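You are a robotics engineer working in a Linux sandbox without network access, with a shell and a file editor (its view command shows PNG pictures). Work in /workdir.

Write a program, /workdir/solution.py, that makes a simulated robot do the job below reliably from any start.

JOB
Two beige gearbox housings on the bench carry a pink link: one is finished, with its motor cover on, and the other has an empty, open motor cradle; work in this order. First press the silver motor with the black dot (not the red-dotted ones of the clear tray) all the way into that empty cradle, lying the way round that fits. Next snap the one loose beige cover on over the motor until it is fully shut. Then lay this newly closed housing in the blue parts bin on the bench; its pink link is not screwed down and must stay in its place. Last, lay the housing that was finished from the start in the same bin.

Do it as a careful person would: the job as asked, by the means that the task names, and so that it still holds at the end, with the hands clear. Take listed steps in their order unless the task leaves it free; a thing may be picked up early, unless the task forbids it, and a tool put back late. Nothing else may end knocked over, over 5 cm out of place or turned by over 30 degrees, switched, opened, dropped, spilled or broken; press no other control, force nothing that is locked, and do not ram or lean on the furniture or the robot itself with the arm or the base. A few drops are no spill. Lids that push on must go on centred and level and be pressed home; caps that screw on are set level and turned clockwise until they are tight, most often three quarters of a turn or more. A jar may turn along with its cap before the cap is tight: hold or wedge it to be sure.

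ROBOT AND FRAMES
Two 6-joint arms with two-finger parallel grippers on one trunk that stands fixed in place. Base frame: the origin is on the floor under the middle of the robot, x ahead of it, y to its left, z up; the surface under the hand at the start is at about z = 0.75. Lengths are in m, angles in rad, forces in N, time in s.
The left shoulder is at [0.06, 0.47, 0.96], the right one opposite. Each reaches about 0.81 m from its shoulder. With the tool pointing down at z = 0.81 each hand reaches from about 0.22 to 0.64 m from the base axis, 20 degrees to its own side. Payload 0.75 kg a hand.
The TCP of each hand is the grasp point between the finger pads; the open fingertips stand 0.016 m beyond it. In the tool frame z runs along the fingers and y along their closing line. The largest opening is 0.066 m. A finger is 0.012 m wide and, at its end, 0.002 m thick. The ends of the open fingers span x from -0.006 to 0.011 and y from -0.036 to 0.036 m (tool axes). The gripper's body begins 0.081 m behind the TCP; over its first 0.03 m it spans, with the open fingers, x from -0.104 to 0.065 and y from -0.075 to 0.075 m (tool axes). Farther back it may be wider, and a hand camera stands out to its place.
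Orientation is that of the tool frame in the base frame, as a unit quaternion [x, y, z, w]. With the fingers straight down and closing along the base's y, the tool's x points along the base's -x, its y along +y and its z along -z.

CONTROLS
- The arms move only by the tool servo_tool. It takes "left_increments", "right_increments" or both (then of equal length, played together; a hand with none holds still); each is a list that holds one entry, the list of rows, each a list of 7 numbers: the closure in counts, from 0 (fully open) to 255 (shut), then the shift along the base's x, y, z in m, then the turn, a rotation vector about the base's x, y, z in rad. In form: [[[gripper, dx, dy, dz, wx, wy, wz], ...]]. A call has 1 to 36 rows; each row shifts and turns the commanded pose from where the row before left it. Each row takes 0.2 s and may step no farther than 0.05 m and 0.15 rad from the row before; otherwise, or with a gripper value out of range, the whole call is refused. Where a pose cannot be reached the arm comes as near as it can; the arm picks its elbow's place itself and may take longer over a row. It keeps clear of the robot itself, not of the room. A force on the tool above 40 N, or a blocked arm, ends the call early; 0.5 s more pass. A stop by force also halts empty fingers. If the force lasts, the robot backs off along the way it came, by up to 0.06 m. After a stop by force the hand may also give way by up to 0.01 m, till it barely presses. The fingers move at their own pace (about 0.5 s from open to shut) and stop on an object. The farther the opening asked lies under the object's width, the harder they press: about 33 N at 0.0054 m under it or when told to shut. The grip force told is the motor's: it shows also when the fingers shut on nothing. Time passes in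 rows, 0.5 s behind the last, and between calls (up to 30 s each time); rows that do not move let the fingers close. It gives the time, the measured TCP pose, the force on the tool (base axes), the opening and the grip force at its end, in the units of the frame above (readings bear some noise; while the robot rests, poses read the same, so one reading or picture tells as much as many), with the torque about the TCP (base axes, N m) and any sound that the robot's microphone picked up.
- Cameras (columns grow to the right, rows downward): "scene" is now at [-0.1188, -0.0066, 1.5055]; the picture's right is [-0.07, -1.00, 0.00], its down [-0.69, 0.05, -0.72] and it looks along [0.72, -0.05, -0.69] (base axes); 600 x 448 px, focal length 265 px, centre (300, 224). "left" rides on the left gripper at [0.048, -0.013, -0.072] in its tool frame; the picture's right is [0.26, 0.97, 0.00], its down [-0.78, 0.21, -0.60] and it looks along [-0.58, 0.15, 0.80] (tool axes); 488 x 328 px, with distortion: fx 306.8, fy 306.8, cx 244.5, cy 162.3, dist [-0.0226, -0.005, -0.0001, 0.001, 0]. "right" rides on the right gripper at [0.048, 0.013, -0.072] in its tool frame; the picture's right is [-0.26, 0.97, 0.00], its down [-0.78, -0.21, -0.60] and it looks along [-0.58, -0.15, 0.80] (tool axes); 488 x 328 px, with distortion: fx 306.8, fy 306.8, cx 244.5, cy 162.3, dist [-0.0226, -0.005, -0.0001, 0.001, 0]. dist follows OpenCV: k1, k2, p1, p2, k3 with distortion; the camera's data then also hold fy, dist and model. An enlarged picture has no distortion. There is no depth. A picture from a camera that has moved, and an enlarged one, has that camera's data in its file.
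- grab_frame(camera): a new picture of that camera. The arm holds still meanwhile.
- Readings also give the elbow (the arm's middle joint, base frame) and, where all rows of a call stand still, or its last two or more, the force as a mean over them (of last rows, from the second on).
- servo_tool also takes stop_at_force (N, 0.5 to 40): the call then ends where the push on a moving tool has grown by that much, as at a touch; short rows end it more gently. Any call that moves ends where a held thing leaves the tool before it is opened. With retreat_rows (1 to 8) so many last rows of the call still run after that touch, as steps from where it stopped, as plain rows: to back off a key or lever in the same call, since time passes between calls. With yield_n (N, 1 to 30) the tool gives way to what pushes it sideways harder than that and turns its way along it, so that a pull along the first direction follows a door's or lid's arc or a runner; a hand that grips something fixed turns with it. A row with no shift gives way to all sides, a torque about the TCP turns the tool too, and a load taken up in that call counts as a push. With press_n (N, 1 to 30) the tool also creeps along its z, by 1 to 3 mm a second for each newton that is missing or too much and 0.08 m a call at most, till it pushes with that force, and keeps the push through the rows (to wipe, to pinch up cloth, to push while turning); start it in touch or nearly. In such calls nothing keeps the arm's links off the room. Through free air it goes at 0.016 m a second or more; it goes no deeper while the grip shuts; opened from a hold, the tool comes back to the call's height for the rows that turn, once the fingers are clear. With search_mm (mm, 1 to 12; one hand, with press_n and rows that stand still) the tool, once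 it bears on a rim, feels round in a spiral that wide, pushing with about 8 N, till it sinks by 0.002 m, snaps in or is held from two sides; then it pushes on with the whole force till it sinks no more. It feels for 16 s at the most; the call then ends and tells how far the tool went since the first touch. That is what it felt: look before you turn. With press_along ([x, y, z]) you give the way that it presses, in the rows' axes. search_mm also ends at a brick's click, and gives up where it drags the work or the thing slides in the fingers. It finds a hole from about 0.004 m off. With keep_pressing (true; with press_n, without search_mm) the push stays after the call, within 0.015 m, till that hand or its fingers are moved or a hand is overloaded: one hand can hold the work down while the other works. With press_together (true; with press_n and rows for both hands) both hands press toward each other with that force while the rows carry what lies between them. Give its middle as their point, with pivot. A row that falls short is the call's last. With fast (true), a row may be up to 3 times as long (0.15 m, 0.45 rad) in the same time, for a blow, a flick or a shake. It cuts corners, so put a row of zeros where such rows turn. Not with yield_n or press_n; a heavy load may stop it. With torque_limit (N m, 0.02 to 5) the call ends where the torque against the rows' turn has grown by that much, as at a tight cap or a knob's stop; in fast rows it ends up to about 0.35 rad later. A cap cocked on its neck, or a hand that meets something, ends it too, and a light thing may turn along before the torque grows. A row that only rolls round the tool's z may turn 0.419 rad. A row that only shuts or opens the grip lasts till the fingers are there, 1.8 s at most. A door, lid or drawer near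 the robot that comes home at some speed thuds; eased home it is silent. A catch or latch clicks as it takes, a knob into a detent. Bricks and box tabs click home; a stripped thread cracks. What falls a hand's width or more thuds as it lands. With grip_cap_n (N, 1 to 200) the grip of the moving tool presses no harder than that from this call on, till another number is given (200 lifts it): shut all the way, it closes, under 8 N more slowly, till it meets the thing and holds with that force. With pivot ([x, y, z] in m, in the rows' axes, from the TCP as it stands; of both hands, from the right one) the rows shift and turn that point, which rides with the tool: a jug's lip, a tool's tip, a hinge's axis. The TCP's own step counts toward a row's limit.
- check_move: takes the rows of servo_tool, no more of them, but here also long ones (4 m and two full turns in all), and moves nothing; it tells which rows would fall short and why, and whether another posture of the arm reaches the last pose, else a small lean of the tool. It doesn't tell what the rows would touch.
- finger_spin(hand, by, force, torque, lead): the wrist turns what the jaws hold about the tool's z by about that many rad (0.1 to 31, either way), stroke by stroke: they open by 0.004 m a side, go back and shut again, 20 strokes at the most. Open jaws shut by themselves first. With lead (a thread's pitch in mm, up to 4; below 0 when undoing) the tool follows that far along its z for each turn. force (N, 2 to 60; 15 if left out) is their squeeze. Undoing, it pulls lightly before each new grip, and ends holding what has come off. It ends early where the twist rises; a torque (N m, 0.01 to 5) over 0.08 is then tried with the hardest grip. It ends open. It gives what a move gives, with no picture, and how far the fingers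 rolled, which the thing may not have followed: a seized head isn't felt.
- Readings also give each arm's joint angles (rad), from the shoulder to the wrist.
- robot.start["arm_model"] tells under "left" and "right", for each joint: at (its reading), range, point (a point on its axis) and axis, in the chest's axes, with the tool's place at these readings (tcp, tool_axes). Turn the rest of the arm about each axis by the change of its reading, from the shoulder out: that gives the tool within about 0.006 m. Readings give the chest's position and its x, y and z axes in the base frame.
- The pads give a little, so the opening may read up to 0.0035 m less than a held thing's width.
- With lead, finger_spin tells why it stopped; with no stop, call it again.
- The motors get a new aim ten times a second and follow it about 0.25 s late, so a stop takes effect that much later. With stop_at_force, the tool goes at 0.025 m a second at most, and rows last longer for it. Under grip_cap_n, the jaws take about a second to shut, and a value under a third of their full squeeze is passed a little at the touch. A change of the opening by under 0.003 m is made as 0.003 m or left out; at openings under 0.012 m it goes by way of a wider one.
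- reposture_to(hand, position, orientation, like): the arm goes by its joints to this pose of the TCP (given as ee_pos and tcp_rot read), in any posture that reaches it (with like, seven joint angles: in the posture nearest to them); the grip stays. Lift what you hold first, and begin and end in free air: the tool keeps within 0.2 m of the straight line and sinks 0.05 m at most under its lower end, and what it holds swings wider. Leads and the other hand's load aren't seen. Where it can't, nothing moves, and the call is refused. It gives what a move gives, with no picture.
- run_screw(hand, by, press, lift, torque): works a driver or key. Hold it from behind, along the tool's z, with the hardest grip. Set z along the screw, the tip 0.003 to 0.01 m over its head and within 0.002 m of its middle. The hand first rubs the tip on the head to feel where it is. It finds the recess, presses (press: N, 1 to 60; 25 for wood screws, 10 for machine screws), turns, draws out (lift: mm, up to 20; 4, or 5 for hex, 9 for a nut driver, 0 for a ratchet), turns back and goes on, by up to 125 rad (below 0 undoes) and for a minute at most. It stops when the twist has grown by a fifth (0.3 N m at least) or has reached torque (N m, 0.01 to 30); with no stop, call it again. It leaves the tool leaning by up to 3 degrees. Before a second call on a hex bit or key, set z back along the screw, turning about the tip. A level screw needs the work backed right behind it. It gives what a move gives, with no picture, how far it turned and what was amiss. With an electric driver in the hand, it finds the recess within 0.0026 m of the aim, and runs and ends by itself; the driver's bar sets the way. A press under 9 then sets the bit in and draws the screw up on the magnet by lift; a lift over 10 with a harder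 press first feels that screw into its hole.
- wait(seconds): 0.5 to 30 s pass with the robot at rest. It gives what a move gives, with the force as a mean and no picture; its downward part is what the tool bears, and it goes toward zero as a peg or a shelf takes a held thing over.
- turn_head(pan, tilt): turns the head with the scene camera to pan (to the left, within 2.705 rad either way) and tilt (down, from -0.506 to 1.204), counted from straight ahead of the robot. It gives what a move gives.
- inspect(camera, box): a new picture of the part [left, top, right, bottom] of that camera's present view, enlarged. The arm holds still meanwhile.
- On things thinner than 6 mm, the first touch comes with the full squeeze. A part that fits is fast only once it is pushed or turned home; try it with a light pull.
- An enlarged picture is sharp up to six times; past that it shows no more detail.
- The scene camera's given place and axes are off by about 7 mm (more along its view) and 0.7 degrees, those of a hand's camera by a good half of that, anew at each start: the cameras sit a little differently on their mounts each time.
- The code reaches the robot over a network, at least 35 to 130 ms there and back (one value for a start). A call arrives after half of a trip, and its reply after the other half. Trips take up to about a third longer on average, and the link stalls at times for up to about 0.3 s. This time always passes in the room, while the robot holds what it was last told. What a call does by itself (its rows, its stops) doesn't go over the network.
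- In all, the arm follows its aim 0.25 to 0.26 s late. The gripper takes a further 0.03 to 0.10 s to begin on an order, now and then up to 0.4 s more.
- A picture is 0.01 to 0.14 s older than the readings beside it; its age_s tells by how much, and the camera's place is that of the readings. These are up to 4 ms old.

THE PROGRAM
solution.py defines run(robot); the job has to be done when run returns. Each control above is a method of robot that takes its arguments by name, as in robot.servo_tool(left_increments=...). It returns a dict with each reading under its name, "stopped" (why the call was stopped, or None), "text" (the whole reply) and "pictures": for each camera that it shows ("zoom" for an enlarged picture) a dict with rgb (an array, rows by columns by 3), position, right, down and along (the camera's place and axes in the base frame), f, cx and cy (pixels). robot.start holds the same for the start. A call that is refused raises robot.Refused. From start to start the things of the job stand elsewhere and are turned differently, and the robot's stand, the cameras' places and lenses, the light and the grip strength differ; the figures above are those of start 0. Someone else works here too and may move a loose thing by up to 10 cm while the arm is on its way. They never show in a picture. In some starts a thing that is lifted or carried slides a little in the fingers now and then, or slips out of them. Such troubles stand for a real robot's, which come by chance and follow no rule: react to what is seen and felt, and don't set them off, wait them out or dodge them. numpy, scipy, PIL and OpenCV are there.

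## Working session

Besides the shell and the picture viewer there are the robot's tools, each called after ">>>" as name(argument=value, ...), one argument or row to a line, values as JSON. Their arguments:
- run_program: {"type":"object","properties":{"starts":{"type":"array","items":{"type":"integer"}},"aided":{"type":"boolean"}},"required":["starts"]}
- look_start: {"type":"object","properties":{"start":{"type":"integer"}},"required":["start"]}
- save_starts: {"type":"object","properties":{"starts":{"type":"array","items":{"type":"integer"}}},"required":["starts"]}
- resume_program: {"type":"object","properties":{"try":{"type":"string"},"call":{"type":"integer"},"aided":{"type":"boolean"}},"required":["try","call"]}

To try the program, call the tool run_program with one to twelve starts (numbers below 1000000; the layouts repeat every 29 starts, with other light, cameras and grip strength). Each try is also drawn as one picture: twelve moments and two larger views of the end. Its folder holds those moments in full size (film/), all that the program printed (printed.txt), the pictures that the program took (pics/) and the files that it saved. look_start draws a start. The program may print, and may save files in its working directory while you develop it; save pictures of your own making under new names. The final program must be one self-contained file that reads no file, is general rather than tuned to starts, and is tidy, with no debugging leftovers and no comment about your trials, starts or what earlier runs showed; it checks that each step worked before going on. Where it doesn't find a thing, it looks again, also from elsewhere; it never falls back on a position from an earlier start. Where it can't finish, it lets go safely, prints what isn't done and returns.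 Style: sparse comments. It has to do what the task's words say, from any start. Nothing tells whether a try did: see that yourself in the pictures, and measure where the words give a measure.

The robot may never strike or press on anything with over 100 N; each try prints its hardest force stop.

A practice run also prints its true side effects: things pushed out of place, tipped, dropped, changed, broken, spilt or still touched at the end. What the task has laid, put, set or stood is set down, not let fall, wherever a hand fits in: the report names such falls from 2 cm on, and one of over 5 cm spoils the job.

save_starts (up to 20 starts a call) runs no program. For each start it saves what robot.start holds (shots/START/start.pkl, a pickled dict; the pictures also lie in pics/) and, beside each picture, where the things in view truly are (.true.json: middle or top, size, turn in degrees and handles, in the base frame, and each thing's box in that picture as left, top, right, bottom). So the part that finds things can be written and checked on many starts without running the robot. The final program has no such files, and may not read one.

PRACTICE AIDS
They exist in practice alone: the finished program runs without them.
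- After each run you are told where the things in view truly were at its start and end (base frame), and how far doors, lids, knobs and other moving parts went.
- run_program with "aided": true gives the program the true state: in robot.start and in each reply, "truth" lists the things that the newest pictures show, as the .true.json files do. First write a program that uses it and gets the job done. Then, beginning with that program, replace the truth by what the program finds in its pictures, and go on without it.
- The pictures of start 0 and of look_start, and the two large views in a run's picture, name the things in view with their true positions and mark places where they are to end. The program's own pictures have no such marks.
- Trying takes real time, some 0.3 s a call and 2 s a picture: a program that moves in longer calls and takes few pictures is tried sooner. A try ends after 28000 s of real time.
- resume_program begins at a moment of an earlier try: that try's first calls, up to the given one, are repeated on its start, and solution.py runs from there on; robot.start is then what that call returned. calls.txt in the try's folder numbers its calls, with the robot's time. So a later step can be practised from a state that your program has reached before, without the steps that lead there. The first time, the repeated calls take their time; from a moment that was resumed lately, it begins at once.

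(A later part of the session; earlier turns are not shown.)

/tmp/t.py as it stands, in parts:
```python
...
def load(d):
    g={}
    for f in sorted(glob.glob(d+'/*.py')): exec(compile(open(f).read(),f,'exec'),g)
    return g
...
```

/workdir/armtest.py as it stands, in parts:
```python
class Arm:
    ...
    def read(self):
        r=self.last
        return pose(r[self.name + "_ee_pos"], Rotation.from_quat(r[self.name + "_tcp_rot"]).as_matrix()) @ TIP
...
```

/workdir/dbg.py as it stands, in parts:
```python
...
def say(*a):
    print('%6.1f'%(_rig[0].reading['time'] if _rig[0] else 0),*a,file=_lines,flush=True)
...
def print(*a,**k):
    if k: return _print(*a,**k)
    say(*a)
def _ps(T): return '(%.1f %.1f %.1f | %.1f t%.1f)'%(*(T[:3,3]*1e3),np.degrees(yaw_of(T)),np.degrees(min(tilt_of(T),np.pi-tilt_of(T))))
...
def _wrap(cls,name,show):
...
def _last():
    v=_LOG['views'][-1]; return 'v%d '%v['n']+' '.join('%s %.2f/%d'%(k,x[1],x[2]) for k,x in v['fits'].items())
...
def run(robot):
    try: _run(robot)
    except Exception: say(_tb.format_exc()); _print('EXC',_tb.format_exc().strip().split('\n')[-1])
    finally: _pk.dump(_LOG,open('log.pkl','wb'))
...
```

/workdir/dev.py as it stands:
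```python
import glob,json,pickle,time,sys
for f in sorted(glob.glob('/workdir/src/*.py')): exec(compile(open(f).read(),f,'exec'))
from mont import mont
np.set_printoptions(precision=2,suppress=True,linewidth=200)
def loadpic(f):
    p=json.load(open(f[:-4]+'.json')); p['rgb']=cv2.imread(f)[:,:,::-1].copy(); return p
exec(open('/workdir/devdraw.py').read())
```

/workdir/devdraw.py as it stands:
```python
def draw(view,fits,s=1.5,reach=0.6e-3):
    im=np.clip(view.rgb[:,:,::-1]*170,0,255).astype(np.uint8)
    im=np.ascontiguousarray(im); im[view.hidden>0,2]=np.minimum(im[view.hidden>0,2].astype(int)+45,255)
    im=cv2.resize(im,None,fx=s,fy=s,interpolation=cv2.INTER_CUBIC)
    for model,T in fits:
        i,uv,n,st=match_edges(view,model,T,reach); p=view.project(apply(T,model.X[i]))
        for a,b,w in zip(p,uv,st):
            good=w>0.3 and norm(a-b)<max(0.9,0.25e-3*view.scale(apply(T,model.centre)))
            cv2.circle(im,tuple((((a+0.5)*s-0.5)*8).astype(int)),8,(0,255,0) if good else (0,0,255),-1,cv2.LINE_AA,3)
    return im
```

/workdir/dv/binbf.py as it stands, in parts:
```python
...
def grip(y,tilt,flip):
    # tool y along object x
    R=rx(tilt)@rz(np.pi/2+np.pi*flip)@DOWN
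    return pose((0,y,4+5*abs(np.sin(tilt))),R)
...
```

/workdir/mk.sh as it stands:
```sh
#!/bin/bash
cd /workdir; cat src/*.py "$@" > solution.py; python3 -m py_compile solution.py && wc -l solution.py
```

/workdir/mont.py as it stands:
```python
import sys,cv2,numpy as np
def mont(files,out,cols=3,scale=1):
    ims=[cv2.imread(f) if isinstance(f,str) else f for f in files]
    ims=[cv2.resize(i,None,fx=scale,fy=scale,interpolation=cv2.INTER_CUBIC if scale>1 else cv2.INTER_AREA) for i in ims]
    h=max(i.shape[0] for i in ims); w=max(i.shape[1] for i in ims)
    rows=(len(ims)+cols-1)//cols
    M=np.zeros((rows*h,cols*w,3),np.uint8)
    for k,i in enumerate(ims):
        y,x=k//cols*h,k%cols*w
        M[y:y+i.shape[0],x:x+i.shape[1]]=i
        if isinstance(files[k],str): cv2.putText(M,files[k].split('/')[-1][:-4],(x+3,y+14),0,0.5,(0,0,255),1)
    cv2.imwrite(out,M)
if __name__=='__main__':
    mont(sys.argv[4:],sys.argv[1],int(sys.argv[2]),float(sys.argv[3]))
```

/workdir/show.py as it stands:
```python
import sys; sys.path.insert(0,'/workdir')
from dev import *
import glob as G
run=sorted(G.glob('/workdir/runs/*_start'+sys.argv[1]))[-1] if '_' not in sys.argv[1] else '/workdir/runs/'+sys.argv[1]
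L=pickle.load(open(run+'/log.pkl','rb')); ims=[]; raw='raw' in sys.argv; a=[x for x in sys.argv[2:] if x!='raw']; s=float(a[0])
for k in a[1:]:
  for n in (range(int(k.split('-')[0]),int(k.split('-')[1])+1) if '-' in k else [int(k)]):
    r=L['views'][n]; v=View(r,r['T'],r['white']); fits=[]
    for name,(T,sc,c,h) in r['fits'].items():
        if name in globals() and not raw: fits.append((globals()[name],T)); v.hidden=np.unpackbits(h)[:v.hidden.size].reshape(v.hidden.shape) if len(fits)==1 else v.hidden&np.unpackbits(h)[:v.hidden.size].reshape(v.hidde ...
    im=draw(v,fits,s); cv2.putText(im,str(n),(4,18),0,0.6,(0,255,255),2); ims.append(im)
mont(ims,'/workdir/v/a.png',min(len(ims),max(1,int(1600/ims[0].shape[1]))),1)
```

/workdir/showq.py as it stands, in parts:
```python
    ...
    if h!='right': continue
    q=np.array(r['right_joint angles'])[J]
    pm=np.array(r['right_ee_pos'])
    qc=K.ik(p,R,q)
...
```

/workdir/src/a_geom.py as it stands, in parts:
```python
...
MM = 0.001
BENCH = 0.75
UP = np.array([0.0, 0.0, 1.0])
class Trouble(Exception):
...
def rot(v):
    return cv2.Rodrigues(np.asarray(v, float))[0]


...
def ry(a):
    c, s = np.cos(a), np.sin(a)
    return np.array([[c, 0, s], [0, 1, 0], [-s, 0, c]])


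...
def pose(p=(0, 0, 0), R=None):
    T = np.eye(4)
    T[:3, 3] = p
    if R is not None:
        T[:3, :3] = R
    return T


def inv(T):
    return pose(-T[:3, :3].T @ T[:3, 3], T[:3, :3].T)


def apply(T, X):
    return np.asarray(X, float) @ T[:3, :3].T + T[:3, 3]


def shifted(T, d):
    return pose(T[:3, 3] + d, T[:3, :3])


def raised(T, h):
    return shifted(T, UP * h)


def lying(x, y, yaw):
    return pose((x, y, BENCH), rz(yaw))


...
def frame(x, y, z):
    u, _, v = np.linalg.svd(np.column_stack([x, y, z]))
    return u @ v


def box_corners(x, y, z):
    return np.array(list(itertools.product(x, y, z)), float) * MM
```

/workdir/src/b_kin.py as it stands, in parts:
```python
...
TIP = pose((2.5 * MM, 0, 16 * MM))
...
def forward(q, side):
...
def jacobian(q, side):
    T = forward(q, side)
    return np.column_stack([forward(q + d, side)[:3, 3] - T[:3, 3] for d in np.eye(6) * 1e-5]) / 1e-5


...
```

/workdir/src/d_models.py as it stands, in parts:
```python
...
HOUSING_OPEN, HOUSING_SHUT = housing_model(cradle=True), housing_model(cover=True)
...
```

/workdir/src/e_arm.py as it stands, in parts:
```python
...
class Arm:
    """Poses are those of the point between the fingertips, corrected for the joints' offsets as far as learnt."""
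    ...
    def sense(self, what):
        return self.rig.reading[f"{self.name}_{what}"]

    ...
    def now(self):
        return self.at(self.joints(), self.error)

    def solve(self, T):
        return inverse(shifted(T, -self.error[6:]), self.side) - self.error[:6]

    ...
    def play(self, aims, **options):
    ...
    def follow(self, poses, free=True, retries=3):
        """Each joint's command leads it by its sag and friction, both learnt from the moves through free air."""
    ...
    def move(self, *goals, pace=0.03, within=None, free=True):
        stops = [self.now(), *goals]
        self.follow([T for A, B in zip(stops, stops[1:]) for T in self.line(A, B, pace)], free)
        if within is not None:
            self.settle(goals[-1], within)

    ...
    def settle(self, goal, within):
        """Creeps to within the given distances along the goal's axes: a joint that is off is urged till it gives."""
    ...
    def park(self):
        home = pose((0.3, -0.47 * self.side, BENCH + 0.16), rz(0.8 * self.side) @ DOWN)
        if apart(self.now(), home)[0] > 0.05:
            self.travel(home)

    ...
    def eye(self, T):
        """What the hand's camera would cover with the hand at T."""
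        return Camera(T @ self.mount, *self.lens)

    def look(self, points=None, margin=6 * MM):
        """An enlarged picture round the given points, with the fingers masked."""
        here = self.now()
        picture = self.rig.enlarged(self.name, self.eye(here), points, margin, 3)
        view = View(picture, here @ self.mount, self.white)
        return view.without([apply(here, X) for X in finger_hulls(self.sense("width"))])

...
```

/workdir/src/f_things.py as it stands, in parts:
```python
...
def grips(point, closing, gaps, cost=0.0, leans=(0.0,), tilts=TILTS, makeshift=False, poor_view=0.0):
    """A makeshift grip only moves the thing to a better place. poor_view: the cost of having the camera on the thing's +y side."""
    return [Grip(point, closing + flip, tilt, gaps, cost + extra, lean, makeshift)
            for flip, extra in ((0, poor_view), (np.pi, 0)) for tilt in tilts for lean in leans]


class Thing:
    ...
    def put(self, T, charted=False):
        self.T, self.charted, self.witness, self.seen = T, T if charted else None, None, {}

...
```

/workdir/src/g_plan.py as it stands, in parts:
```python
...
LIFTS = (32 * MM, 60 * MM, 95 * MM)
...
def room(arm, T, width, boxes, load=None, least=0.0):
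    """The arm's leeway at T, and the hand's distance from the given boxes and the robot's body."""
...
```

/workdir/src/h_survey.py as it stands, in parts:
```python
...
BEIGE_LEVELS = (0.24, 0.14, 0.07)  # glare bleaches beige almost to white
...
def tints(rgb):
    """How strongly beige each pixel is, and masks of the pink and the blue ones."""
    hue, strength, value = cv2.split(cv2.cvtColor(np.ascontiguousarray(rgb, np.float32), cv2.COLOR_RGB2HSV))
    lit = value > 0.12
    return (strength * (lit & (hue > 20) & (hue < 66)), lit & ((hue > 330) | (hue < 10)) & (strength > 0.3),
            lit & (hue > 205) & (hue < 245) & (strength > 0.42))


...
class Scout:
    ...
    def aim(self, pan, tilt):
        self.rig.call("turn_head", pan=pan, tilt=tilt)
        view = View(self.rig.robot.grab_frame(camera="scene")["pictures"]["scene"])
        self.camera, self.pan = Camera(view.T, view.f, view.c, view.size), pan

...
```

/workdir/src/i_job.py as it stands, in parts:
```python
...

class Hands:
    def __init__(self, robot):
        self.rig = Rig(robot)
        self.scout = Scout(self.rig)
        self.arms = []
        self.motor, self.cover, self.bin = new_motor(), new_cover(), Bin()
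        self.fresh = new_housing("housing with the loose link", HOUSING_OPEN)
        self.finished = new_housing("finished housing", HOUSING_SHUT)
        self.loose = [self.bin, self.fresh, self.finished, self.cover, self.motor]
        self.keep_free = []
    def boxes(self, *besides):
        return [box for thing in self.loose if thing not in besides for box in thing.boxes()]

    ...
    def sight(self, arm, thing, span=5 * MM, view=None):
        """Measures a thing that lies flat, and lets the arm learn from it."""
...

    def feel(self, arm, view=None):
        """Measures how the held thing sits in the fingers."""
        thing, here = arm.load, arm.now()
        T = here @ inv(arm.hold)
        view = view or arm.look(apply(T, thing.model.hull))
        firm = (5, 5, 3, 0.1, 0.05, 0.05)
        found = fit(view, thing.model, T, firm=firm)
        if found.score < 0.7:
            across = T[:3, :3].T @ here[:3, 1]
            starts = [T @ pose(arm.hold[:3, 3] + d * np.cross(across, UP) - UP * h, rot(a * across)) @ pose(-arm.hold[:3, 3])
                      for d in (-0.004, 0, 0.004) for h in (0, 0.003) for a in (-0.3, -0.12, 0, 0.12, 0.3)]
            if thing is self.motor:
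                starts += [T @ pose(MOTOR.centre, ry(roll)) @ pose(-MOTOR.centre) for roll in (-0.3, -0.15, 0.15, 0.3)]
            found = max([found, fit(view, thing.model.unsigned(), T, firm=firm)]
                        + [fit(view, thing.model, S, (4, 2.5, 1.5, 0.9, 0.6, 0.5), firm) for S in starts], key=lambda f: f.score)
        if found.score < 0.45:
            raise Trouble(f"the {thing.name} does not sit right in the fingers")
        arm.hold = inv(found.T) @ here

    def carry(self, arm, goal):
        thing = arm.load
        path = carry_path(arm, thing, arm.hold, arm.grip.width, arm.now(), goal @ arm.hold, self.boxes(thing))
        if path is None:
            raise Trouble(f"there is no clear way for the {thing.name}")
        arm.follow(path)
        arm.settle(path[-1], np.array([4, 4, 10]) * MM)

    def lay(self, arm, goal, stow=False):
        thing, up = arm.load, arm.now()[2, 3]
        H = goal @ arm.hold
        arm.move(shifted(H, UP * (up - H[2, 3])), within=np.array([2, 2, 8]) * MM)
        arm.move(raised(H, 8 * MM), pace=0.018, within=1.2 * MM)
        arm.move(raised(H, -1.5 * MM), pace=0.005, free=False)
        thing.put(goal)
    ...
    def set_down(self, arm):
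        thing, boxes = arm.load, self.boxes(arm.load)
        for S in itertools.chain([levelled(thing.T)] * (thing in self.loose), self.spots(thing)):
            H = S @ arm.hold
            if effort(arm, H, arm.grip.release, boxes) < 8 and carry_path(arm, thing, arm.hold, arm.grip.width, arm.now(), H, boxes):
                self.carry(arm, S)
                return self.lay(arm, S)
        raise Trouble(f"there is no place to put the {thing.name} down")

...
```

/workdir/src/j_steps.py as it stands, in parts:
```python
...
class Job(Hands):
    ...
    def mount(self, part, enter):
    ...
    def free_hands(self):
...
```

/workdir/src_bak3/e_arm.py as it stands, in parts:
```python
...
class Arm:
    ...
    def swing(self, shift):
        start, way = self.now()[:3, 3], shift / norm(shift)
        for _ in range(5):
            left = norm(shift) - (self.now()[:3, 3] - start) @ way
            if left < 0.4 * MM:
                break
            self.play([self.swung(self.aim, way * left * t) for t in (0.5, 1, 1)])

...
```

```bash
cd /workdir && cp -r src src_bak8 && python3 - <<'E'
def sub(f,a,b):
    s=open(f).read(); assert s.count(a)==1,(f,a,s.count(a)); open(f,'w').write(s.replace(a,b))
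f='src/i_job.py'
sub(f,'''class Hands:
''','''def pivoted(angle):
    """A turn about the fingers' closing line, in the hand's frame."""
    return pose(-UP * 4 * MM, ry(angle)) @ pose(UP * 4 * MM)


class Hands:
''')
sub(f,'''    def feel(self, arm, view=None):
''','''    def swing(self, arm):
        """How far a held housing has swung about the fingers' closing line, from its beige outline; 0 if only a little."""
        if arm.load not in (self.fresh, self.finished):
            return 0
        here, view = arm.now(), arm.look()
        beige = tints(view.rgb)[0] > BEIGE_LEVELS[1]

        def overlap(angle):
            mask = view.mask([apply(here @ pivoted(angle) @ inv(arm.hold), arm.load.model.hull)]) > 0
            return (mask & beige)[view.hidden == 0].sum() / max(1, (mask | beige)[view.hidden == 0].sum())

        angle = max(np.linspace(-1.7, 1.7, 35), key=overlap)
        return angle if abs(angle) > 0.25 and overlap(angle) > overlap(0) + 0.05 else 0

    def feel(self, arm, view=None):
''')
sub(f,'''        if found.score < 0.45:
            raise Trouble(f"the {thing.name} does not sit right in the fingers")
''','''        if found.score < 0.45 or found.score < 0.7 and self.swing(arm):
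            raise Trouble(f"the {thing.name} does not sit right in the fingers")
''')
sub(f,'''    def carry(self, arm, goal):
        thing = arm.load
''','''    def carry(self, arm, goal, watch=True):
        """Takes the load to above its goal, with a look at how it hangs before it passes over anything."""
        thing = arm.load
''')
sub(f,'''        arm.follow(path)
        arm.settle(path[-1], np.array([4, 4, 10]) * MM)

    def lay(self, arm, goal, stow=False):
        thing, up = arm.load, arm.now()[2, 3]
        H = goal @ arm.hold
        arm.move(shifted(H, UP * (up - H[2, 3])), within=np.array([2, 2, 8]) * MM)
        arm.move(raised(H, 8 * MM), pace=0.018, within=1.2 * MM)
''','''        top = np.argmax([(T @ inv(arm.hold))[2, 3] > BENCH + LIFTS[-1] - MM for T in path])
        if watch and 0 < top < len(path) - 1:
            arm.follow(path[:top + 1])
            if self.swing(arm):
                self.feel(arm)
            path = path[top + 1:]
        arm.follow(path)
        arm.settle(path[-1], np.array([4, 4, 10]) * MM)

    def roll_down(self, arm, goal, swing):
        """Stands a swung housing's low end on the bench and lowers it about that end, so that it pivots back in an eased grip."""
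        H, base = goal @ arm.hold, box_corners(*arm.load.bounds[:2], [0])
        foot = apply(goal, base)[apply(H @ pivoted(swing) @ inv(arm.hold), base)[:, 2].argmin()]
        for lean in np.clip(swing, -0.7, 0.7) * np.linspace(1, 0, 5):
            path = [pose(foot + rot(H[:3, 1] * (swing - lean) * s) @ (H[:3, 3] - foot) - UP * 2 * MM, H[:3, :3] @ ry(-lean * s))
                    for s in np.linspace(1, 0, 16)]
            if all(np.all(np.array(room(arm, T, arm.grip.width, self.boxes(arm.load))) > (0.05, 4 * MM)) for T in path):
                break
        arm.move(raised(path[0], 0.012), pace=0.012, within=2 * MM)
        arm.move(path[0], pace=0.005, free=False)
        arm.play([arm.aim] * 3, grip_cap_n=8)
        arm.follow(path[1:], free=False)

    def lay(self, arm, goal, stow=False, swing=0):
        thing, up = arm.load, arm.now()[2, 3]
        H = goal @ arm.hold
        if swing:
            self.roll_down(arm, goal, swing)
        else:
            arm.move(shifted(H, UP * (up - H[2, 3])), within=np.array([2, 2, 8]) * MM)
            arm.move(raised(H, 8 * MM), pace=0.018, within=1.2 * MM)
''')
sub(f,'''                self.carry(arm, S)
                return self.lay(arm, S)
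''','''                self.carry(arm, S, watch=False)
                return self.lay(arm, S, swing=self.swing(arm))
''')
E
sed -n 25,57p src/d_models.py | grep -n "Model(" ; python3 - <<'E'
import sys; sys.path.insert(0,'/workdir')
import subprocess; subprocess.run('./mk.sh dbg.py',shell=True,cwd='/workdir')
from dev import *
np.set_printoptions(precision=5,suppress=True,linewidth=200)
L=pickle.load(open('/workdir/runs/052_start709/log.pkl','rb'))
v=L['views'][70]; c=[x for x in L['calls'] if abs(x[2]['time']-v['t'])<0.01][-1]; r=c[2]
T=pose(r['right_ee_pos'],Rotation.from_quat(r['right_tcp_rot']).as_matrix())@TIP
q=np.delete(r['right_joint angles'],2); J=jacobian(q,1); q=q+J.T@np.linalg.solve(J@J.T+0.3*np.eye(3),(T-forward(q,1))[:3,3])
# the hand's estimated pose at the grasp follows from the logged hold; fit the error to it
err=np.r_[np.radians([-0.09,-0.14,-0.22,-0.57,1.4,1.04]),np.array([11.76,-5.45,-1.05])/1e3]
here=shifted(forward(q+err[:6],1),err[6:]); mount=inv(here)@v['T']; print(mount)
for n in (68,69):
    v2=L['views'][n]; r=[x for x in L['calls'] if abs(x[2]['time']-v2['t'])<0.01][-1][2]; q=np.delete(r['right_joint angles'],2)
    print((inv(shifted(forward(q+err[:6],1),err[6:]))@v2['T'])[:3,3])
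c=[x for x in L['calls'] if abs(x[2]['time']-379.3)<0.06][0]
v0=L['views'][0]; print([ (w['n'],w['f'],w['cx'],w['rgb'].shape) for w in L['views'][:5]])
pickle.dump(dict(err=err,mount=mount,white=v['white'],aim=c[3][0]),open('/workdir/st709.pkl','wb'))
print(repr(mount.tolist())); print(v['white'], repr(c[3][0].round(6).tolist()))
E
```

```text
2:    m = Model(1.5, box_corners((-26, 26), (-60, 60), (0, 19)))
2048 solution.py
[[-0.25855 -0.77508 -0.57655  0.05156]
 [ 0.96599 -0.21011 -0.15073  0.01263]
 [-0.00431 -0.59591  0.80304 -0.09052]
 [ 0.       0.       0.       1.     ]]
[ 0.05116  0.01274 -0.09135]
[ 0.05114  0.01333 -0.09042]
[(0, 306.8, np.float64(244.5), (328, 488, 3)), (1, 297.5, np.float64(245.2), (327, 488, 3)), (2, 306.8, np.float64(244.5), (328, 488, 3)), (3, 297.5, np.float64(245.2), (327, 488, 3)), (4, 292.0, np.float64(300.0), (448, 600, 3))]
[[-0.25854580958097995, -0.7750791126640825, -0.5765469915453333, 0.05155767905130962], [0.9659893641202774, -0.2101103378730669, -0.15072555962865003, 0.012626392479166637], [-0.004314250180518724, -0.5959077235870701, 0.8030413265920104, -0.09052492905843312], [0.0, 0.0, 0.0, 1.0]]
[229. 235. 245.] [[0.027092, -0.999423, 0.020497, 0.369692], [-0.998613, -0.026133, 0.0457, -0.046479], [-0.045138, -0.021707, -0.998745, 0.860445], [0.0, 0.0, 0.0, 1.0]]
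```

```bash
cd /workdir && python3 - <<'E'
import sys; sys.path.insert(0,'/workdir')
from dev import *
S=pickle.load(open('st709.pkl','rb')); L=pickle.load(open('/workdir/runs/052_start709/log.pkl','rb'))
r=[x for x in L['calls'] if abs(x[2]['time']-375.3)<0.06][0][2]; q=np.delete(r['right_joint angles'],2); err=S['err']
hold=inv(lying(0.2922,-0.2376,np.radians(177.6)))@shifted(forward(q+err[:6],1),err[6:]); print(hold.round(4))
open('exp31.py','w').write(f'''
_wrap(Hands,'swing',lambda s,r,arm:f'{{r:.2f}} {{_last()}}')
def _run(robot):
    job=Job(robot); arm=job.rig.arms[0]; job.arms=[arm]
    arm.error=np.array({err.tolist()}); arm.mount=np.array({S['mount'].tolist()}); arm.white=np.array([229.,235,245],np.float32)
    arm.lens=(306.8,np.array([244.,162.]),np.array([488,328])); arm.aim=np.array({S['aim'].tolist()})
    arm.lead[:,0]=[0,-0.02,0,0,-0.005,0]
    job.fresh.model=HOUSING_SHUT; job.fresh.put(lying(0.2922,-0.2376,np.radians(177.6)))
    job.finished.put(lying(0.321,0.1306,np.radians(150.3))); job.bin.put(lying(0.4143,-0.0688,np.radians(90.2)))
    job.loose=[job.bin,job.fresh,job.finished]
    arm.load,arm.hold,arm.grip,arm.closure=job.fresh,np.array({hold.tolist()}),job.fresh.grips[0],255
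    job.swing(arm)
    try: job.feel(arm)
    except Trouble as e: say('feel',e)
    arm.hold=np.array({hold.tolist()})
    job.scout.aim(0.05,0.7)
    P=apply(job.fresh.T,job.fresh.model.hull)
    f0=Arm.follow
    def fol(self,poses,*a,**k):
        if len(poses)==15:
            for part in (poses[:5],poses[5:10],poses[10:]):
                job.scout.look(P,0.09); f0(self,part,*a,**k); say('part',_ps(self.now()),_ps(part[-1]),self.sense('force'),self.sense('width'))
            job.scout.look(P,0.09)
        else: f0(self,poses,*a,**k)
    Arm.follow=fol
    job.free_hands()
    job.sight(arm,job.fresh,0.03)
    arm.park(); job.scout.look(P,0.05)
''')
E
./mk.sh dbg.py exp31.py
```

```text
[[-0.    1.   -0.01 -0.  ]
 [ 1.    0.   -0.   -0.01]
 [-0.   -0.01 -1.    0.01]
 [ 0.    0.    0.    1.  ]]
2076 solution.py
```

>>> resume_program(
  try="052_start709",
  call=262,
)

```text
start 709: the program ran to its end; ended at 391 s after 14 calls; force stops 1, the hardest at 40 N; side effects: parts bin was pushed out of place; housing is still touched; picture: runs/053_start709/film.png
truly, at the start (base frame, m): black-dotted motor middle [0.373, -0.12, 0.757], turned -75.0 degrees; motor cradle of the housing with a loose link top [0.259, -0.24, 0.752], turned 128.0 degrees; housing with a loose link middle [0.278, -0.206, 0.761], turned 128.0 degrees; pin bin top [0.57, -0.06, 0.754], turned 90.0 degrees; closed motor housing middle [0.309, 0.141, 0.761], turned 150.0 degrees; motor cover middle [0.291, 0.104, 0.767], turned 150.0 degrees; motor cover middle [0.42, 0.05, 0.756], turned 90.0 degrees; reject dish middle [0.54, -0.215, 0.762], turned 90.0 degrees; marker pen middle [0.61, -0.22, 0.759], turned 102.0 degrees; bare housing middle [0.561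, 0.196, 0.761], turned 81.0 degrees; parts scale middle [0.595, -0.42, 0.759], turned 90.0 degrees; pin bin middle [0.57, -0.06, 0.787], turned 90.0 degrees; parts scale tare button middle [0.681, -0.365, 0.769], slid to -0.0 (shut 0.0, open 0.002); toy motor middle [0.727, -0.244, 0.772], turned 91.0 degrees; toy motor middle [0.726, -0.219, 0.772], turned 92.0 degrees; toy motor middle [0.725, -0.194, 0.772], turned 91.0 degrees
truly, at the end (base frame, m): black-dotted motor middle [0.298, -0.213, 0.774], turned -174.0 degrees; motor cradle of the housing with a loose link top [0.298, -0.206, 0.775], turned -175.0 degrees; housing with a loose link middle [0.284, -0.22, 0.81], turned -175.0 degrees; pin bin top [0.444, 0.037, 0.754], turned 69.0 degrees; closed motor housing middle [0.309, 0.141, 0.761], turned 150.0 degrees; crank link middle [0.27, -0.225, 0.793], turned -175.0 degrees; motor cover middle [0.287, -0.243, 0.756], turned -175.0 degrees; reject dish middle [0.54, -0.215, 0.762], turned 90.0 degrees; bare housing middle [0.559, 0.447, 0.761], turned 94.0 degrees; pin bin middle [0.444, 0.037, 0.787], turned 69.0 degrees; bare housing middle [0.564, 0.515, 0.761], turned 87.0 degrees; marker pen middle [0.61, -0.22, 0.759], turned 102.0 degrees; motor cover middle [0.291, 0.104, 0.767], turned 150.0 degrees; parts scale middle [0.595, -0.42, 0.759], turned 90.0 degrees; screw tray middle [0.615, 0.325, 0.758], turned 93.0 degrees; screwdriver power supply middle [0.58, 0.74, 0.78], turned 90.0 degrees
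truly, parts that move: parts scale tare button slides from 0 (shut) to 2 (open) mm: -0 at the start, -0 to -0 on the way, -0 at the end
EXC <run_path>.Trouble: the right arm stopped: stopped in row 3 (right hand): the force on the tool passed its limit at 40 N (the readings are from after the stop); the commanded pose is now the measured one
```

```bash
cd /workdir; cut -c1-190 runs/053_start709/log.txt; python3 show.py 709 0.8 0-11 raw
```

```text
 379.3 swing -1.70 v0  
 379.3 feel TROUBLE the housing with the loose link does not sit right in the fingers v1 HOUSING_SHUT 0.24/187 tips 0.27/221
 379.3 feel the housing with the loose link does not sit right in the fingers
 385.4 swing -1.70 v3  
 387.5 part (292.8 -233.8 845.1 | 95.3 t10.9) (292.1 -235.6 842.2 | 92.2 t11.6) [-2.7, -5.0, 0.8] 0.0481
 389.5 !! None ['heard: pop']
 389.5 part (295.9 -250.1 843.2 | 93.5 t27.7) (291.5 -251.2 831.8 | 89.3 t28.3) [-0.6, -0.6, 20.7] 0.0481
 390.6 !! stopped in row 3 (right hand): the force on the tool passed its limit at 40 N (the readings are from after the stop); the commanded pose is now the measured one []
 391.4 lay TROUBLE the right arm stopped: stopped in row 3 (right hand): the force on the tool passed its limit at 40 N (the readings are from after the stop); the commanded pose is now the 
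 391.4 Traceback (most recent call last):
  File "solution.py", line 2037, in run
    try: _run(robot)
         ~~~~^^^^^^^
  File "solution.py", line 2074, in _run
    job.free_hands()
    ~~~~~~~~~~~~~~^^
  File "solution.py", line 1916, in free_hands
    self.set_down(arm)
    ~~~~~~~~~~~~~^^^^^
  File "solution.py", line 1487, in set_down
    return self.lay(arm, S, swing=self.swing(arm))
           ~~~~~~~~^^^^^^^^^^^^^^^^^^^^^^^^^^^^^^^
  File "solution.py", line 2009, in g
    try: r=f(self,*a,**k)
           ~^^^^^^^^^^^^^
  File "solution.py", line 1467, in lay
    self.roll_down(arm, goal, swing)
    ~~~~~~~~~~~~~~^^^^^^^^^^^^^^^^^^
  File "solution.py", line 1458, in roll_down
    arm.move(raised(path[0], 0.012), pace=0.012, within=2 * MM)
    ~~~~~~~~^^^^^^^^^^^^^^^^^^^^^^^^^^^^^^^^^^^^^^^^^^^^^^^^^^^
  File "solution.py", line 629, in move
    self.follow([T for A, B in zip(stops, stops[1:]) for T in self.line(A, B, pace)], free)
    ~~~~~~~~~~~^^^^^^^^^^^^^^^^^^^^^^^^^^^^^^^^^^^^^^^^^^^^^^^^^^^^^^^^^^^^^^^^^^^^^^^^^^^^
  File "solution.py", line 2070, in fol
    job.scout.look(P,0.09); f0(self,part,*a,**k); say('part',_ps(self.now()),_ps(part[-1]),self.sense('force'),self.sense('width'))
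                            ~~^^^^^^^^^^^^^^^^^^
  File "solution.py", line 603, in follow
    self.play([forward(a, self.side) for a in aims + aims[-1:] + [q + self.lead[:, 0]]])
    ~~~~~~~~~^^^^^^^^^^^^^^^^^^^^^^^^^^^^^^^^^^^^^^^^^^^^^^^^^^^^^^^^^^^^^^^^^^^^^^^^^^^
  File "solution.py", line 591, in play
    raise (Strain if strained else Trouble)(f"the {self.name} arm stopped: {why}")
<run_path>.Trouble: the right arm stopped: stopped in row 3 (right hand): the force on the tool passed its limit at 40 N (the readings are from after the stop); the commanded pose is now the
Traceback (most recent call last):
  File "/workdir/show.py", line 8, in <module>
    r=L['views'][n]; v=View(r,r['T'],r['white']); fits=[]
      ~~~~~~~~~~^^^
IndexError: list index out of range
```

```bash
cd /workdir; ls; wc -l src/*.py; diff -r src src_bak8; cat mk.sh
```

```text
CP.pkl
HP.pkl
Tclosed.pkl
V_open.pkl
__pycache__
armtest.py
ba1.py
ba2.py
ba3.py
ba4.py
base0.py
cl.py
crop.py
dbg.py
dev.py
devdraw.py
dv
exp1.py
exp2.py
exp20.py
exp3.py
exp30.py
exp31.py
exp4.py
exp5.py
exp6.py
exp7.py
exp8.py
fin.py
jt.py
kin.py
lag.py
lg.sh
mk.sh
modeldev.py
mont.py
pics
runs
shots
show.py
showq.py
sm.py
solution.py
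src
src_bak1
src_bak2
src_bak3
src_bak4
src_bak5
src_bak6
src_bak7
src_bak8
st709.pkl
start0
tab.py
tk.sh
truth.txt
v
vz.py
wd.py
  103 src/a_geom.py
   53 src/b_kin.py
  235 src/c_fit.py
  116 src/d_models.py
  313 src/e_arm.py
   98 src/f_things.py
  106 src/g_plan.py
  217 src/h_survey.py
  272 src/i_job.py
  458 src/j_steps.py
 1971 total
diff -r src/i_job.py src_bak8/i_job.py
8,12d7
< def pivoted(angle):
<     """A turn about the fingers' closing line, in the hand's frame."""
<     return pose(-UP * 4 * MM, ry(angle)) @ pose(UP * 4 * MM)
< 
< 
160,173d154
<     def swing(self, arm):
<         """How far a held housing has swung about the fingers' closing line, from its beige outline; 0 if only a little."""
<         if arm.load not in (self.fresh, self.finished):
<             return 0
<         here, view = arm.now(), arm.look()
<         beige = tints(view.rgb)[0] > BEIGE_LEVELS[1]
< 
<         def overlap(angle):
<             mask = view.mask([apply(here @ pivoted(angle) @ inv(arm.hold), arm.load.model.hull)]) > 0
<             return (mask & beige)[view.hidden == 0].sum() / max(1, (mask | beige)[view.hidden == 0].sum())
< 
<         angle = max(np.linspace(-1.7, 1.7, 35), key=overlap)
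<         return angle if abs(angle) > 0.25 and overlap(angle) > overlap(0) + 0.05 else 0
< 
189c170
<         if found.score < 0.45 or found.score < 0.7 and self.swing(arm):
---
>         if found.score < 0.45:
193,194c174
<     def carry(self, arm, goal, watch=True):
<         """Takes the load to above its goal, with a look at how it hangs before it passes over anything."""
---
>     def carry(self, arm, goal):
199,204d178
<         top = np.argmax([(T @ inv(arm.hold))[2, 3] > BENCH + LIFTS[-1] - MM for T in path])
<         if watch and 0 < top < len(path) - 1:
<             arm.follow(path[:top + 1])
<             if self.swing(arm):
<                 self.feel(arm)
<             path = path[top + 1:]
208,222c182
<     def roll_down(self, arm, goal, swing):
<         """Stands a swung housing's low end on the bench and lowers it about that end, so that it pivots back in an eased grip."""
<         H, base = goal @ arm.hold, box_corners(*arm.load.bounds[:2], [0])
<         foot = apply(goal, base)[apply(H @ pivoted(swing) @ inv(arm.hold), base)[:, 2].argmin()]
<         for lean in np.clip(swing, -0.7, 0.7) * np.linspace(1, 0, 5):
<             path = [pose(foot + rot(H[:3, 1] * (swing - lean) * s) @ (H[:3, 3] - foot) - UP * 2 * MM, H[:3, :3] @ ry(-lean * s))
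<                     for s in np.linspace(1, 0, 16)]
<             if all(np.all(np.array(room(arm, T, arm.grip.width, self.boxes(arm.load))) > (0.05, 4 * MM)) for T in path):
<                 break
<         arm.move(raised(path[0], 0.012), pace=0.012, within=2 * MM)
<         arm.move(path[0], pace=0.005, free=False)
<         arm.play([arm.aim] * 3, grip_cap_n=8)
<         arm.follow(path[1:], free=False)
< 
<     def lay(self, arm, goal, stow=False, swing=0):
---
>     def lay(self, arm, goal, stow=False):
225,229c185,186
<         if swing:
<             self.roll_down(arm, goal, swing)
<         else:
<             arm.move(shifted(H, UP * (up - H[2, 3])), within=np.array([2, 2, 8]) * MM)
<             arm.move(raised(H, 8 * MM), pace=0.018, within=1.2 * MM)
---
>         arm.move(shifted(H, UP * (up - H[2, 3])), within=np.array([2, 2, 8]) * MM)
>         arm.move(raised(H, 8 * MM), pace=0.018, within=1.2 * MM)
245,246c202,203
<                 self.carry(arm, S, watch=False)
<                 return self.lay(arm, S, swing=self.swing(arm))
---
>                 self.carry(arm, S)
>                 return self.lay(arm, S)
#!/bin/bash
cd /workdir; cat src/*.py "$@" > solution.py; python3 -m py_compile solution.py && wc -l solution.py
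```

```bash
cd /workdir; cat src/i_job.py
```

```text
# ---------------------------------------------------------------- handling

SLIGHT_TURNS = np.radians(np.arange(-12, 13, 4))


def pivoted(angle):
    """A turn about the fingers' closing line, in the hand's frame."""
    return pose(-UP * 4 * MM, ry(angle)) @ pose(UP * 4 * MM)


class Hands:
    def __init__(self, robot):
        self.rig = Rig(robot)
        self.scout = Scout(self.rig)
        self.arms = []
        self.motor, self.cover, self.bin = new_motor(), new_cover(), Bin()
        self.fresh = new_housing("housing with the loose link", HOUSING_OPEN)
        self.finished = new_housing("finished housing", HOUSING_SHUT)
        self.loose = [self.bin, self.fresh, self.finished, self.cover, self.motor]
        self.keep_free = []

    def boxes(self, *besides):
        return [box for thing in self.loose if thing not in besides for box in thing.boxes()]

    def load_hull(self, arm):
        return [apply(arm.now() @ inv(arm.hold), box_corners(*arm.load.bounds))] if arm.load else []

    def sight(self, arm, thing, span=5 * MM, view=None):
        """Measures a thing that lies flat, and lets the arm learn from it."""
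        view = view or arm.look(apply(thing.T, thing.model.hull), span)
        view = view.without(self.load_hull(arm))
        firm = (20, 20, 2, 0.02, 0.02, 0.5) if arm in self.arms else (20, 20, 20, 0.2, 0.2, 0.5)
        found = hunt(view, thing.model, thing.T, span, SLIGHT_TURNS if span > 0.01 else [0], firm)
        if found.score < 0.6 and span > 0.02 and thing is not self.bin:
            turned = hunt(view, thing.model, thing.T, span, ALL_ROUND, firm)
            found = turned if turned.score > 0.7 and turned.count > 120 else found
        if found.score < 0.55 or found.count < 20 or not marked_right(view, thing, found.T):
            raise Trouble(f"the {thing.name} is not where it was")
        before = thing.seen.get(arm, thing.charted)
        if apart(found.T, thing.T)[0] > 0.01 and arm in self.arms:
            thing.put(found.T)
            before = None
        level = BENCH + BIN_FLOOR * MM * (thing in self.bin.contents)
        T = arm.learn(found.T, level, before, 0.3 if thing in (self.motor, self.bin) else 1)
        thing.seen[arm], thing.witness = len(arm.sightings) - 1, arm
        middle = pose(thing.model.centre)
        thing.T = pose((T @ middle)[:3, 3], rz(yaw_of(T))) @ inv(middle)
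        return T

    def true_up(self, arm):
        """Looks at a housing from several sides, to learn the arm's offsets."""
        def stands(thing):
            poses = [pose(thing.T[:3, 3] + UP * 0.01, rz(yaw) @ ry(tilt) @ DOWN) @ pose((0.028, 0, -0.06))
                     for yaw in np.radians(np.arange(0, 360, 30)) for tilt in (0, 0.4, -0.25)]
            return [T for T in poses if np.all(np.array(room(arm, T, OPEN, self.boxes())) > (0.2, 0.02))]

        thing = max((self.fresh, self.finished), key=lambda t: len(stands(t)))
        poses = stands(thing)
        if len(poses) < 4:
            return
        marks = np.array([arm.solve(T) for T in poses]) * [1, 1, 1, 1, 1, 0.15]
        chosen = [int(np.argmin(np.linalg.norm(marks - marks.mean(0), axis=1)))]
        while len(chosen) < 4:
            chosen.append(int(np.linalg.norm(marks[:, None] - marks[chosen], axis=2).min(1).argmax()))
        arm.spread(OPEN)
        for k in sorted(chosen, key=lambda k: -marks[k, 5]):
            arm.travel(poses[k])
            with contextlib.suppress(Trouble):
                self.sight(arm, thing, 0.035)
        if len(arm.sightings) < 3:
            raise Trouble(f"the {arm.name} camera does not find the {thing.name}")
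        self.arms.append(arm)

    def use(self, arm):
        for other in self.rig.arms:
            if other is not arm:
                other.park()
        return arm

    def vantage(self, arm, H, width):
        for back in ((20, 0, -45), (10, 0, -45), (0, 0, -45)):
            T = H @ pose(np.array(back) * MM)
            if T[2, 3] > H[2, 3] + 0.03 and np.all(np.array(room(arm, T, width, self.boxes())) > (0.05, 6 * MM)):
                return T
        return raised(H, 0.04)

    def spots(self, thing):
        """Free places on the bench, nearest first."""
        others = self.boxes(thing) + self.keep_free
        spots = [lying(x, y, yaw) for x in (0.29, 0.33, 0.37) for y in np.arange(-0.35, 0.36, 0.05)
                 for yaw in np.radians(np.arange(0, 360, 30))]
        for S in sorted(spots, key=lambda S: apart(S, thing.T) @ np.array([1, 0.03])):
            skin = apply(S, thing.skin)
            if min(box.gap(skin) for box in others) > 0.025 and self.scout.chart.bare(skin, 0.02, thing.boxes()):
                yield S

    def detour(self, thing, takes, worth):
        """The best plan that brings a thing to a free spot; worth gives the cost of going on from there."""
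        boxes, best, tried = self.boxes(thing), None, 0
        for S in self.spots(thing):
            plan = direct(thing, thing.T, takes, lambda arm: [S], boxes, boxes)
            if plan and (best is None or plan.cost < best.cost):
                plan.cost += worth(S) + 10 * apart(S, thing.T)[0]
                if plan.cost < (best.cost if best else np.inf):
                    best = plan
            tried += best is not None and best.cost < 20
            if tried > 60 or best and best.cost < 2:
                break
        return best

    def route(self, thing, goals, onto=None):
        """A plan for the next leg: straight to a goal, or by way of a free spot for a better grip."""
        boxes, there = self.boxes(thing), self.boxes(thing, onto)
        above = 0.04 if onto else LIFTS[-1]
        takes = holds(self.arms, thing, thing.T, boxes)

        def onward(S, takes=None):
            takes = holds(self.arms, thing, S, boxes) if takes is None else takes
            return direct(thing, S, {k: c for k, c in takes.items() if not k[1].makeshift}, goals, there, boxes, above)

        plan = onward(thing.T, takes)
        if plan is None or plan.cost > 9:
            other = self.detour(thing, takes, lambda S: getattr(onward(S), "cost", np.inf))
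            if other and (plan is None or other.cost + 5 < plan.cost):
                return other, False
        return plan, True

    def locate(self):
        missing = self.scout.survey(self.loose)
        if missing:
            raise Trouble(f"the {missing[0].name} is not to be seen")

    def take(self, thing, planner):
        """Picks the thing up as the planner says, planning anew whenever it is seen to lie otherwise."""
        for _ in range(4):
            plan, last = planner()
            if plan is None:
                raise Trouble(f"there is no way to move the {thing.name}")
            arm, grip, planned = self.use(plan.arm), plan.grip, thing.T
            arm.spread(grip.opening)
            arm.travel(self.vantage(arm, thing.T @ grip.G, grip.opening))
            self.sight(arm, thing, 0.03)
            shift, turn = apart(planned, thing.T)
            if shift < 0.008 and turn < 0.1 and effort(arm, thing.T @ grip.G, grip.opening, self.boxes(thing)) < np.inf:
                break
        else:
            raise Trouble(f"the {thing.name} does not stay in reach")
        thing.spurned.append((arm, grip))
        over = (thing.bounds[2][1] + 4) * MM - grip.G[2, 3]
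        arm.move(raised(thing.T @ grip.G, over), within=1.5 * MM)
        self.sight(arm, thing)
        arm.settle(raised(thing.T @ grip.G, over), 1.2 * MM)
        arm.move(thing.T @ grip.G, pace=0.012, within=0.8 * MM)
        arm.grasp(thing, grip)
        thing.spurned.pop()
        return plan, last

    def swing(self, arm):
        """How far a held housing has swung about the fingers' closing line, from its beige outline; 0 if only a little."""
        if arm.load not in (self.fresh, self.finished):
            return 0
        here, view = arm.now(), arm.look()
        beige = tints(view.rgb)[0] > BEIGE_LEVELS[1]

        def overlap(angle):
            mask = view.mask([apply(here @ pivoted(angle) @ inv(arm.hold), arm.load.model.hull)]) > 0
            return (mask & beige)[view.hidden == 0].sum() / max(1, (mask | beige)[view.hidden == 0].sum())

        angle = max(np.linspace(-1.7, 1.7, 35), key=overlap)
        return angle if abs(angle) > 0.25 and overlap(angle) > overlap(0) + 0.05 else 0

    def feel(self, arm, view=None):
        """Measures how the held thing sits in the fingers."""
        thing, here = arm.load, arm.now()
        T = here @ inv(arm.hold)
        view = view or arm.look(apply(T, thing.model.hull))
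        firm = (5, 5, 3, 0.1, 0.05, 0.05)
        found = fit(view, thing.model, T, firm=firm)
        if found.score < 0.7:
            across = T[:3, :3].T @ here[:3, 1]
            starts = [T @ pose(arm.hold[:3, 3] + d * np.cross(across, UP) - UP * h, rot(a * across)) @ pose(-arm.hold[:3, 3])
                      for d in (-0.004, 0, 0.004) for h in (0, 0.003) for a in (-0.3, -0.12, 0, 0.12, 0.3)]
            if thing is self.motor:
                starts += [T @ pose(MOTOR.centre, ry(roll)) @ pose(-MOTOR.centre) for roll in (-0.3, -0.15, 0.15, 0.3)]
            found = max([found, fit(view, thing.model.unsigned(), T, firm=firm)]
                        + [fit(view, thing.model, S, (4, 2.5, 1.5, 0.9, 0.6, 0.5), firm) for S in starts], key=lambda f: f.score)
        if found.score < 0.45 or found.score < 0.7 and self.swing(arm):
            raise Trouble(f"the {thing.name} does not sit right in the fingers")
        arm.hold = inv(found.T) @ here

    def carry(self, arm, goal, watch=True):
        """Takes the load to above its goal, with a look at how it hangs before it passes over anything."""
        thing = arm.load
        path = carry_path(arm, thing, arm.hold, arm.grip.width, arm.now(), goal @ arm.hold, self.boxes(thing))
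        if path is None:
            raise Trouble(f"there is no clear way for the {thing.name}")
        top = np.argmax([(T @ inv(arm.hold))[2, 3] > BENCH + LIFTS[-1] - MM for T in path])
        if watch and 0 < top < len(path) - 1:
            arm.follow(path[:top + 1])
            if self.swing(arm):
                self.feel(arm)
            path = path[top + 1:]
        arm.follow(path)
        arm.settle(path[-1], np.array([4, 4, 10]) * MM)

    def roll_down(self, arm, goal, swing):
        """Stands a swung housing's low end on the bench and lowers it about that end, so that it pivots back in an eased grip."""
        H, base = goal @ arm.hold, box_corners(*arm.load.bounds[:2], [0])
        foot = apply(goal, base)[apply(H @ pivoted(swing) @ inv(arm.hold), base)[:, 2].argmin()]
        for lean in np.clip(swing, -0.7, 0.7) * np.linspace(1, 0, 5):
            path = [pose(foot + rot(H[:3, 1] * (swing - lean) * s) @ (H[:3, 3] - foot) - UP * 2 * MM, H[:3, :3] @ ry(-lean * s))
                    for s in np.linspace(1, 0, 16)]
            if all(np.all(np.array(room(arm, T, arm.grip.width, self.boxes(arm.load))) > (0.05, 4 * MM)) for T in path):
                break
        arm.move(raised(path[0], 0.012), pace=0.012, within=2 * MM)
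        arm.move(path[0], pace=0.005, free=False)
        arm.play([arm.aim] * 3, grip_cap_n=8)
        arm.follow(path[1:], free=False)

    def lay(self, arm, goal, stow=False, swing=0):
        thing, up = arm.load, arm.now()[2, 3]
        H = goal @ arm.hold
        if swing:
            self.roll_down(arm, goal, swing)
        else:
            arm.move(shifted(H, UP * (up - H[2, 3])), within=np.array([2, 2, 8]) * MM)
            arm.move(raised(H, 8 * MM), pace=0.018, within=1.2 * MM)
        arm.move(raised(H, -1.5 * MM), pace=0.005, free=False)
        thing.put(goal)
        self.loose = [other for other in self.loose if other is not thing]
        if stow:
            self.bin.contents[thing] = inv(self.bin.T) @ goal
        else:
            self.loose.append(thing)
        arm.let_go(arm.grip.release)
        arm.move(shifted(H, UP * (up - H[2, 3])), pace=0.02)

    def set_down(self, arm):
        thing, boxes = arm.load, self.boxes(arm.load)
        for S in itertools.chain([levelled(thing.T)] * (thing in self.loose), self.spots(thing)):
            H = S @ arm.hold
            if effort(arm, H, arm.grip.release, boxes) < 8 and carry_path(arm, thing, arm.hold, arm.grip.width, arm.now(), H, boxes):
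                self.carry(arm, S, watch=False)
                return self.lay(arm, S, swing=self.swing(arm))
        raise Trouble(f"there is no place to put the {thing.name} down")

    def improve(self, thing, worth):
        """Moves a thing to a free spot if going on from there costs clearly less."""
        def planner():
            return self.detour(thing, holds(self.arms, thing, thing.T, self.boxes(thing)), worth), False

        cost = worth(thing.T)
        plan = planner()[0] if cost > 3 else None
        if plan and worth(plan.goal) + 2 < cost:
            self.leg(*self.take(thing, planner))

    def leg(self, plan, last):
        self.carry(plan.arm, plan.goal)
        if not last:
            self.feel(plan.arm)
            self.lay(plan.arm, plan.goal)

    def bring(self, thing, planner):
        """Leaves the thing hanging in a hand above its goal."""
        for _ in range(4):
            plan, last = self.take(thing, planner)
            self.leg(plan, last)
            if last:
                return plan.arm, plan.goal
        raise Trouble(f"the {thing.name} does not get to its place")
```

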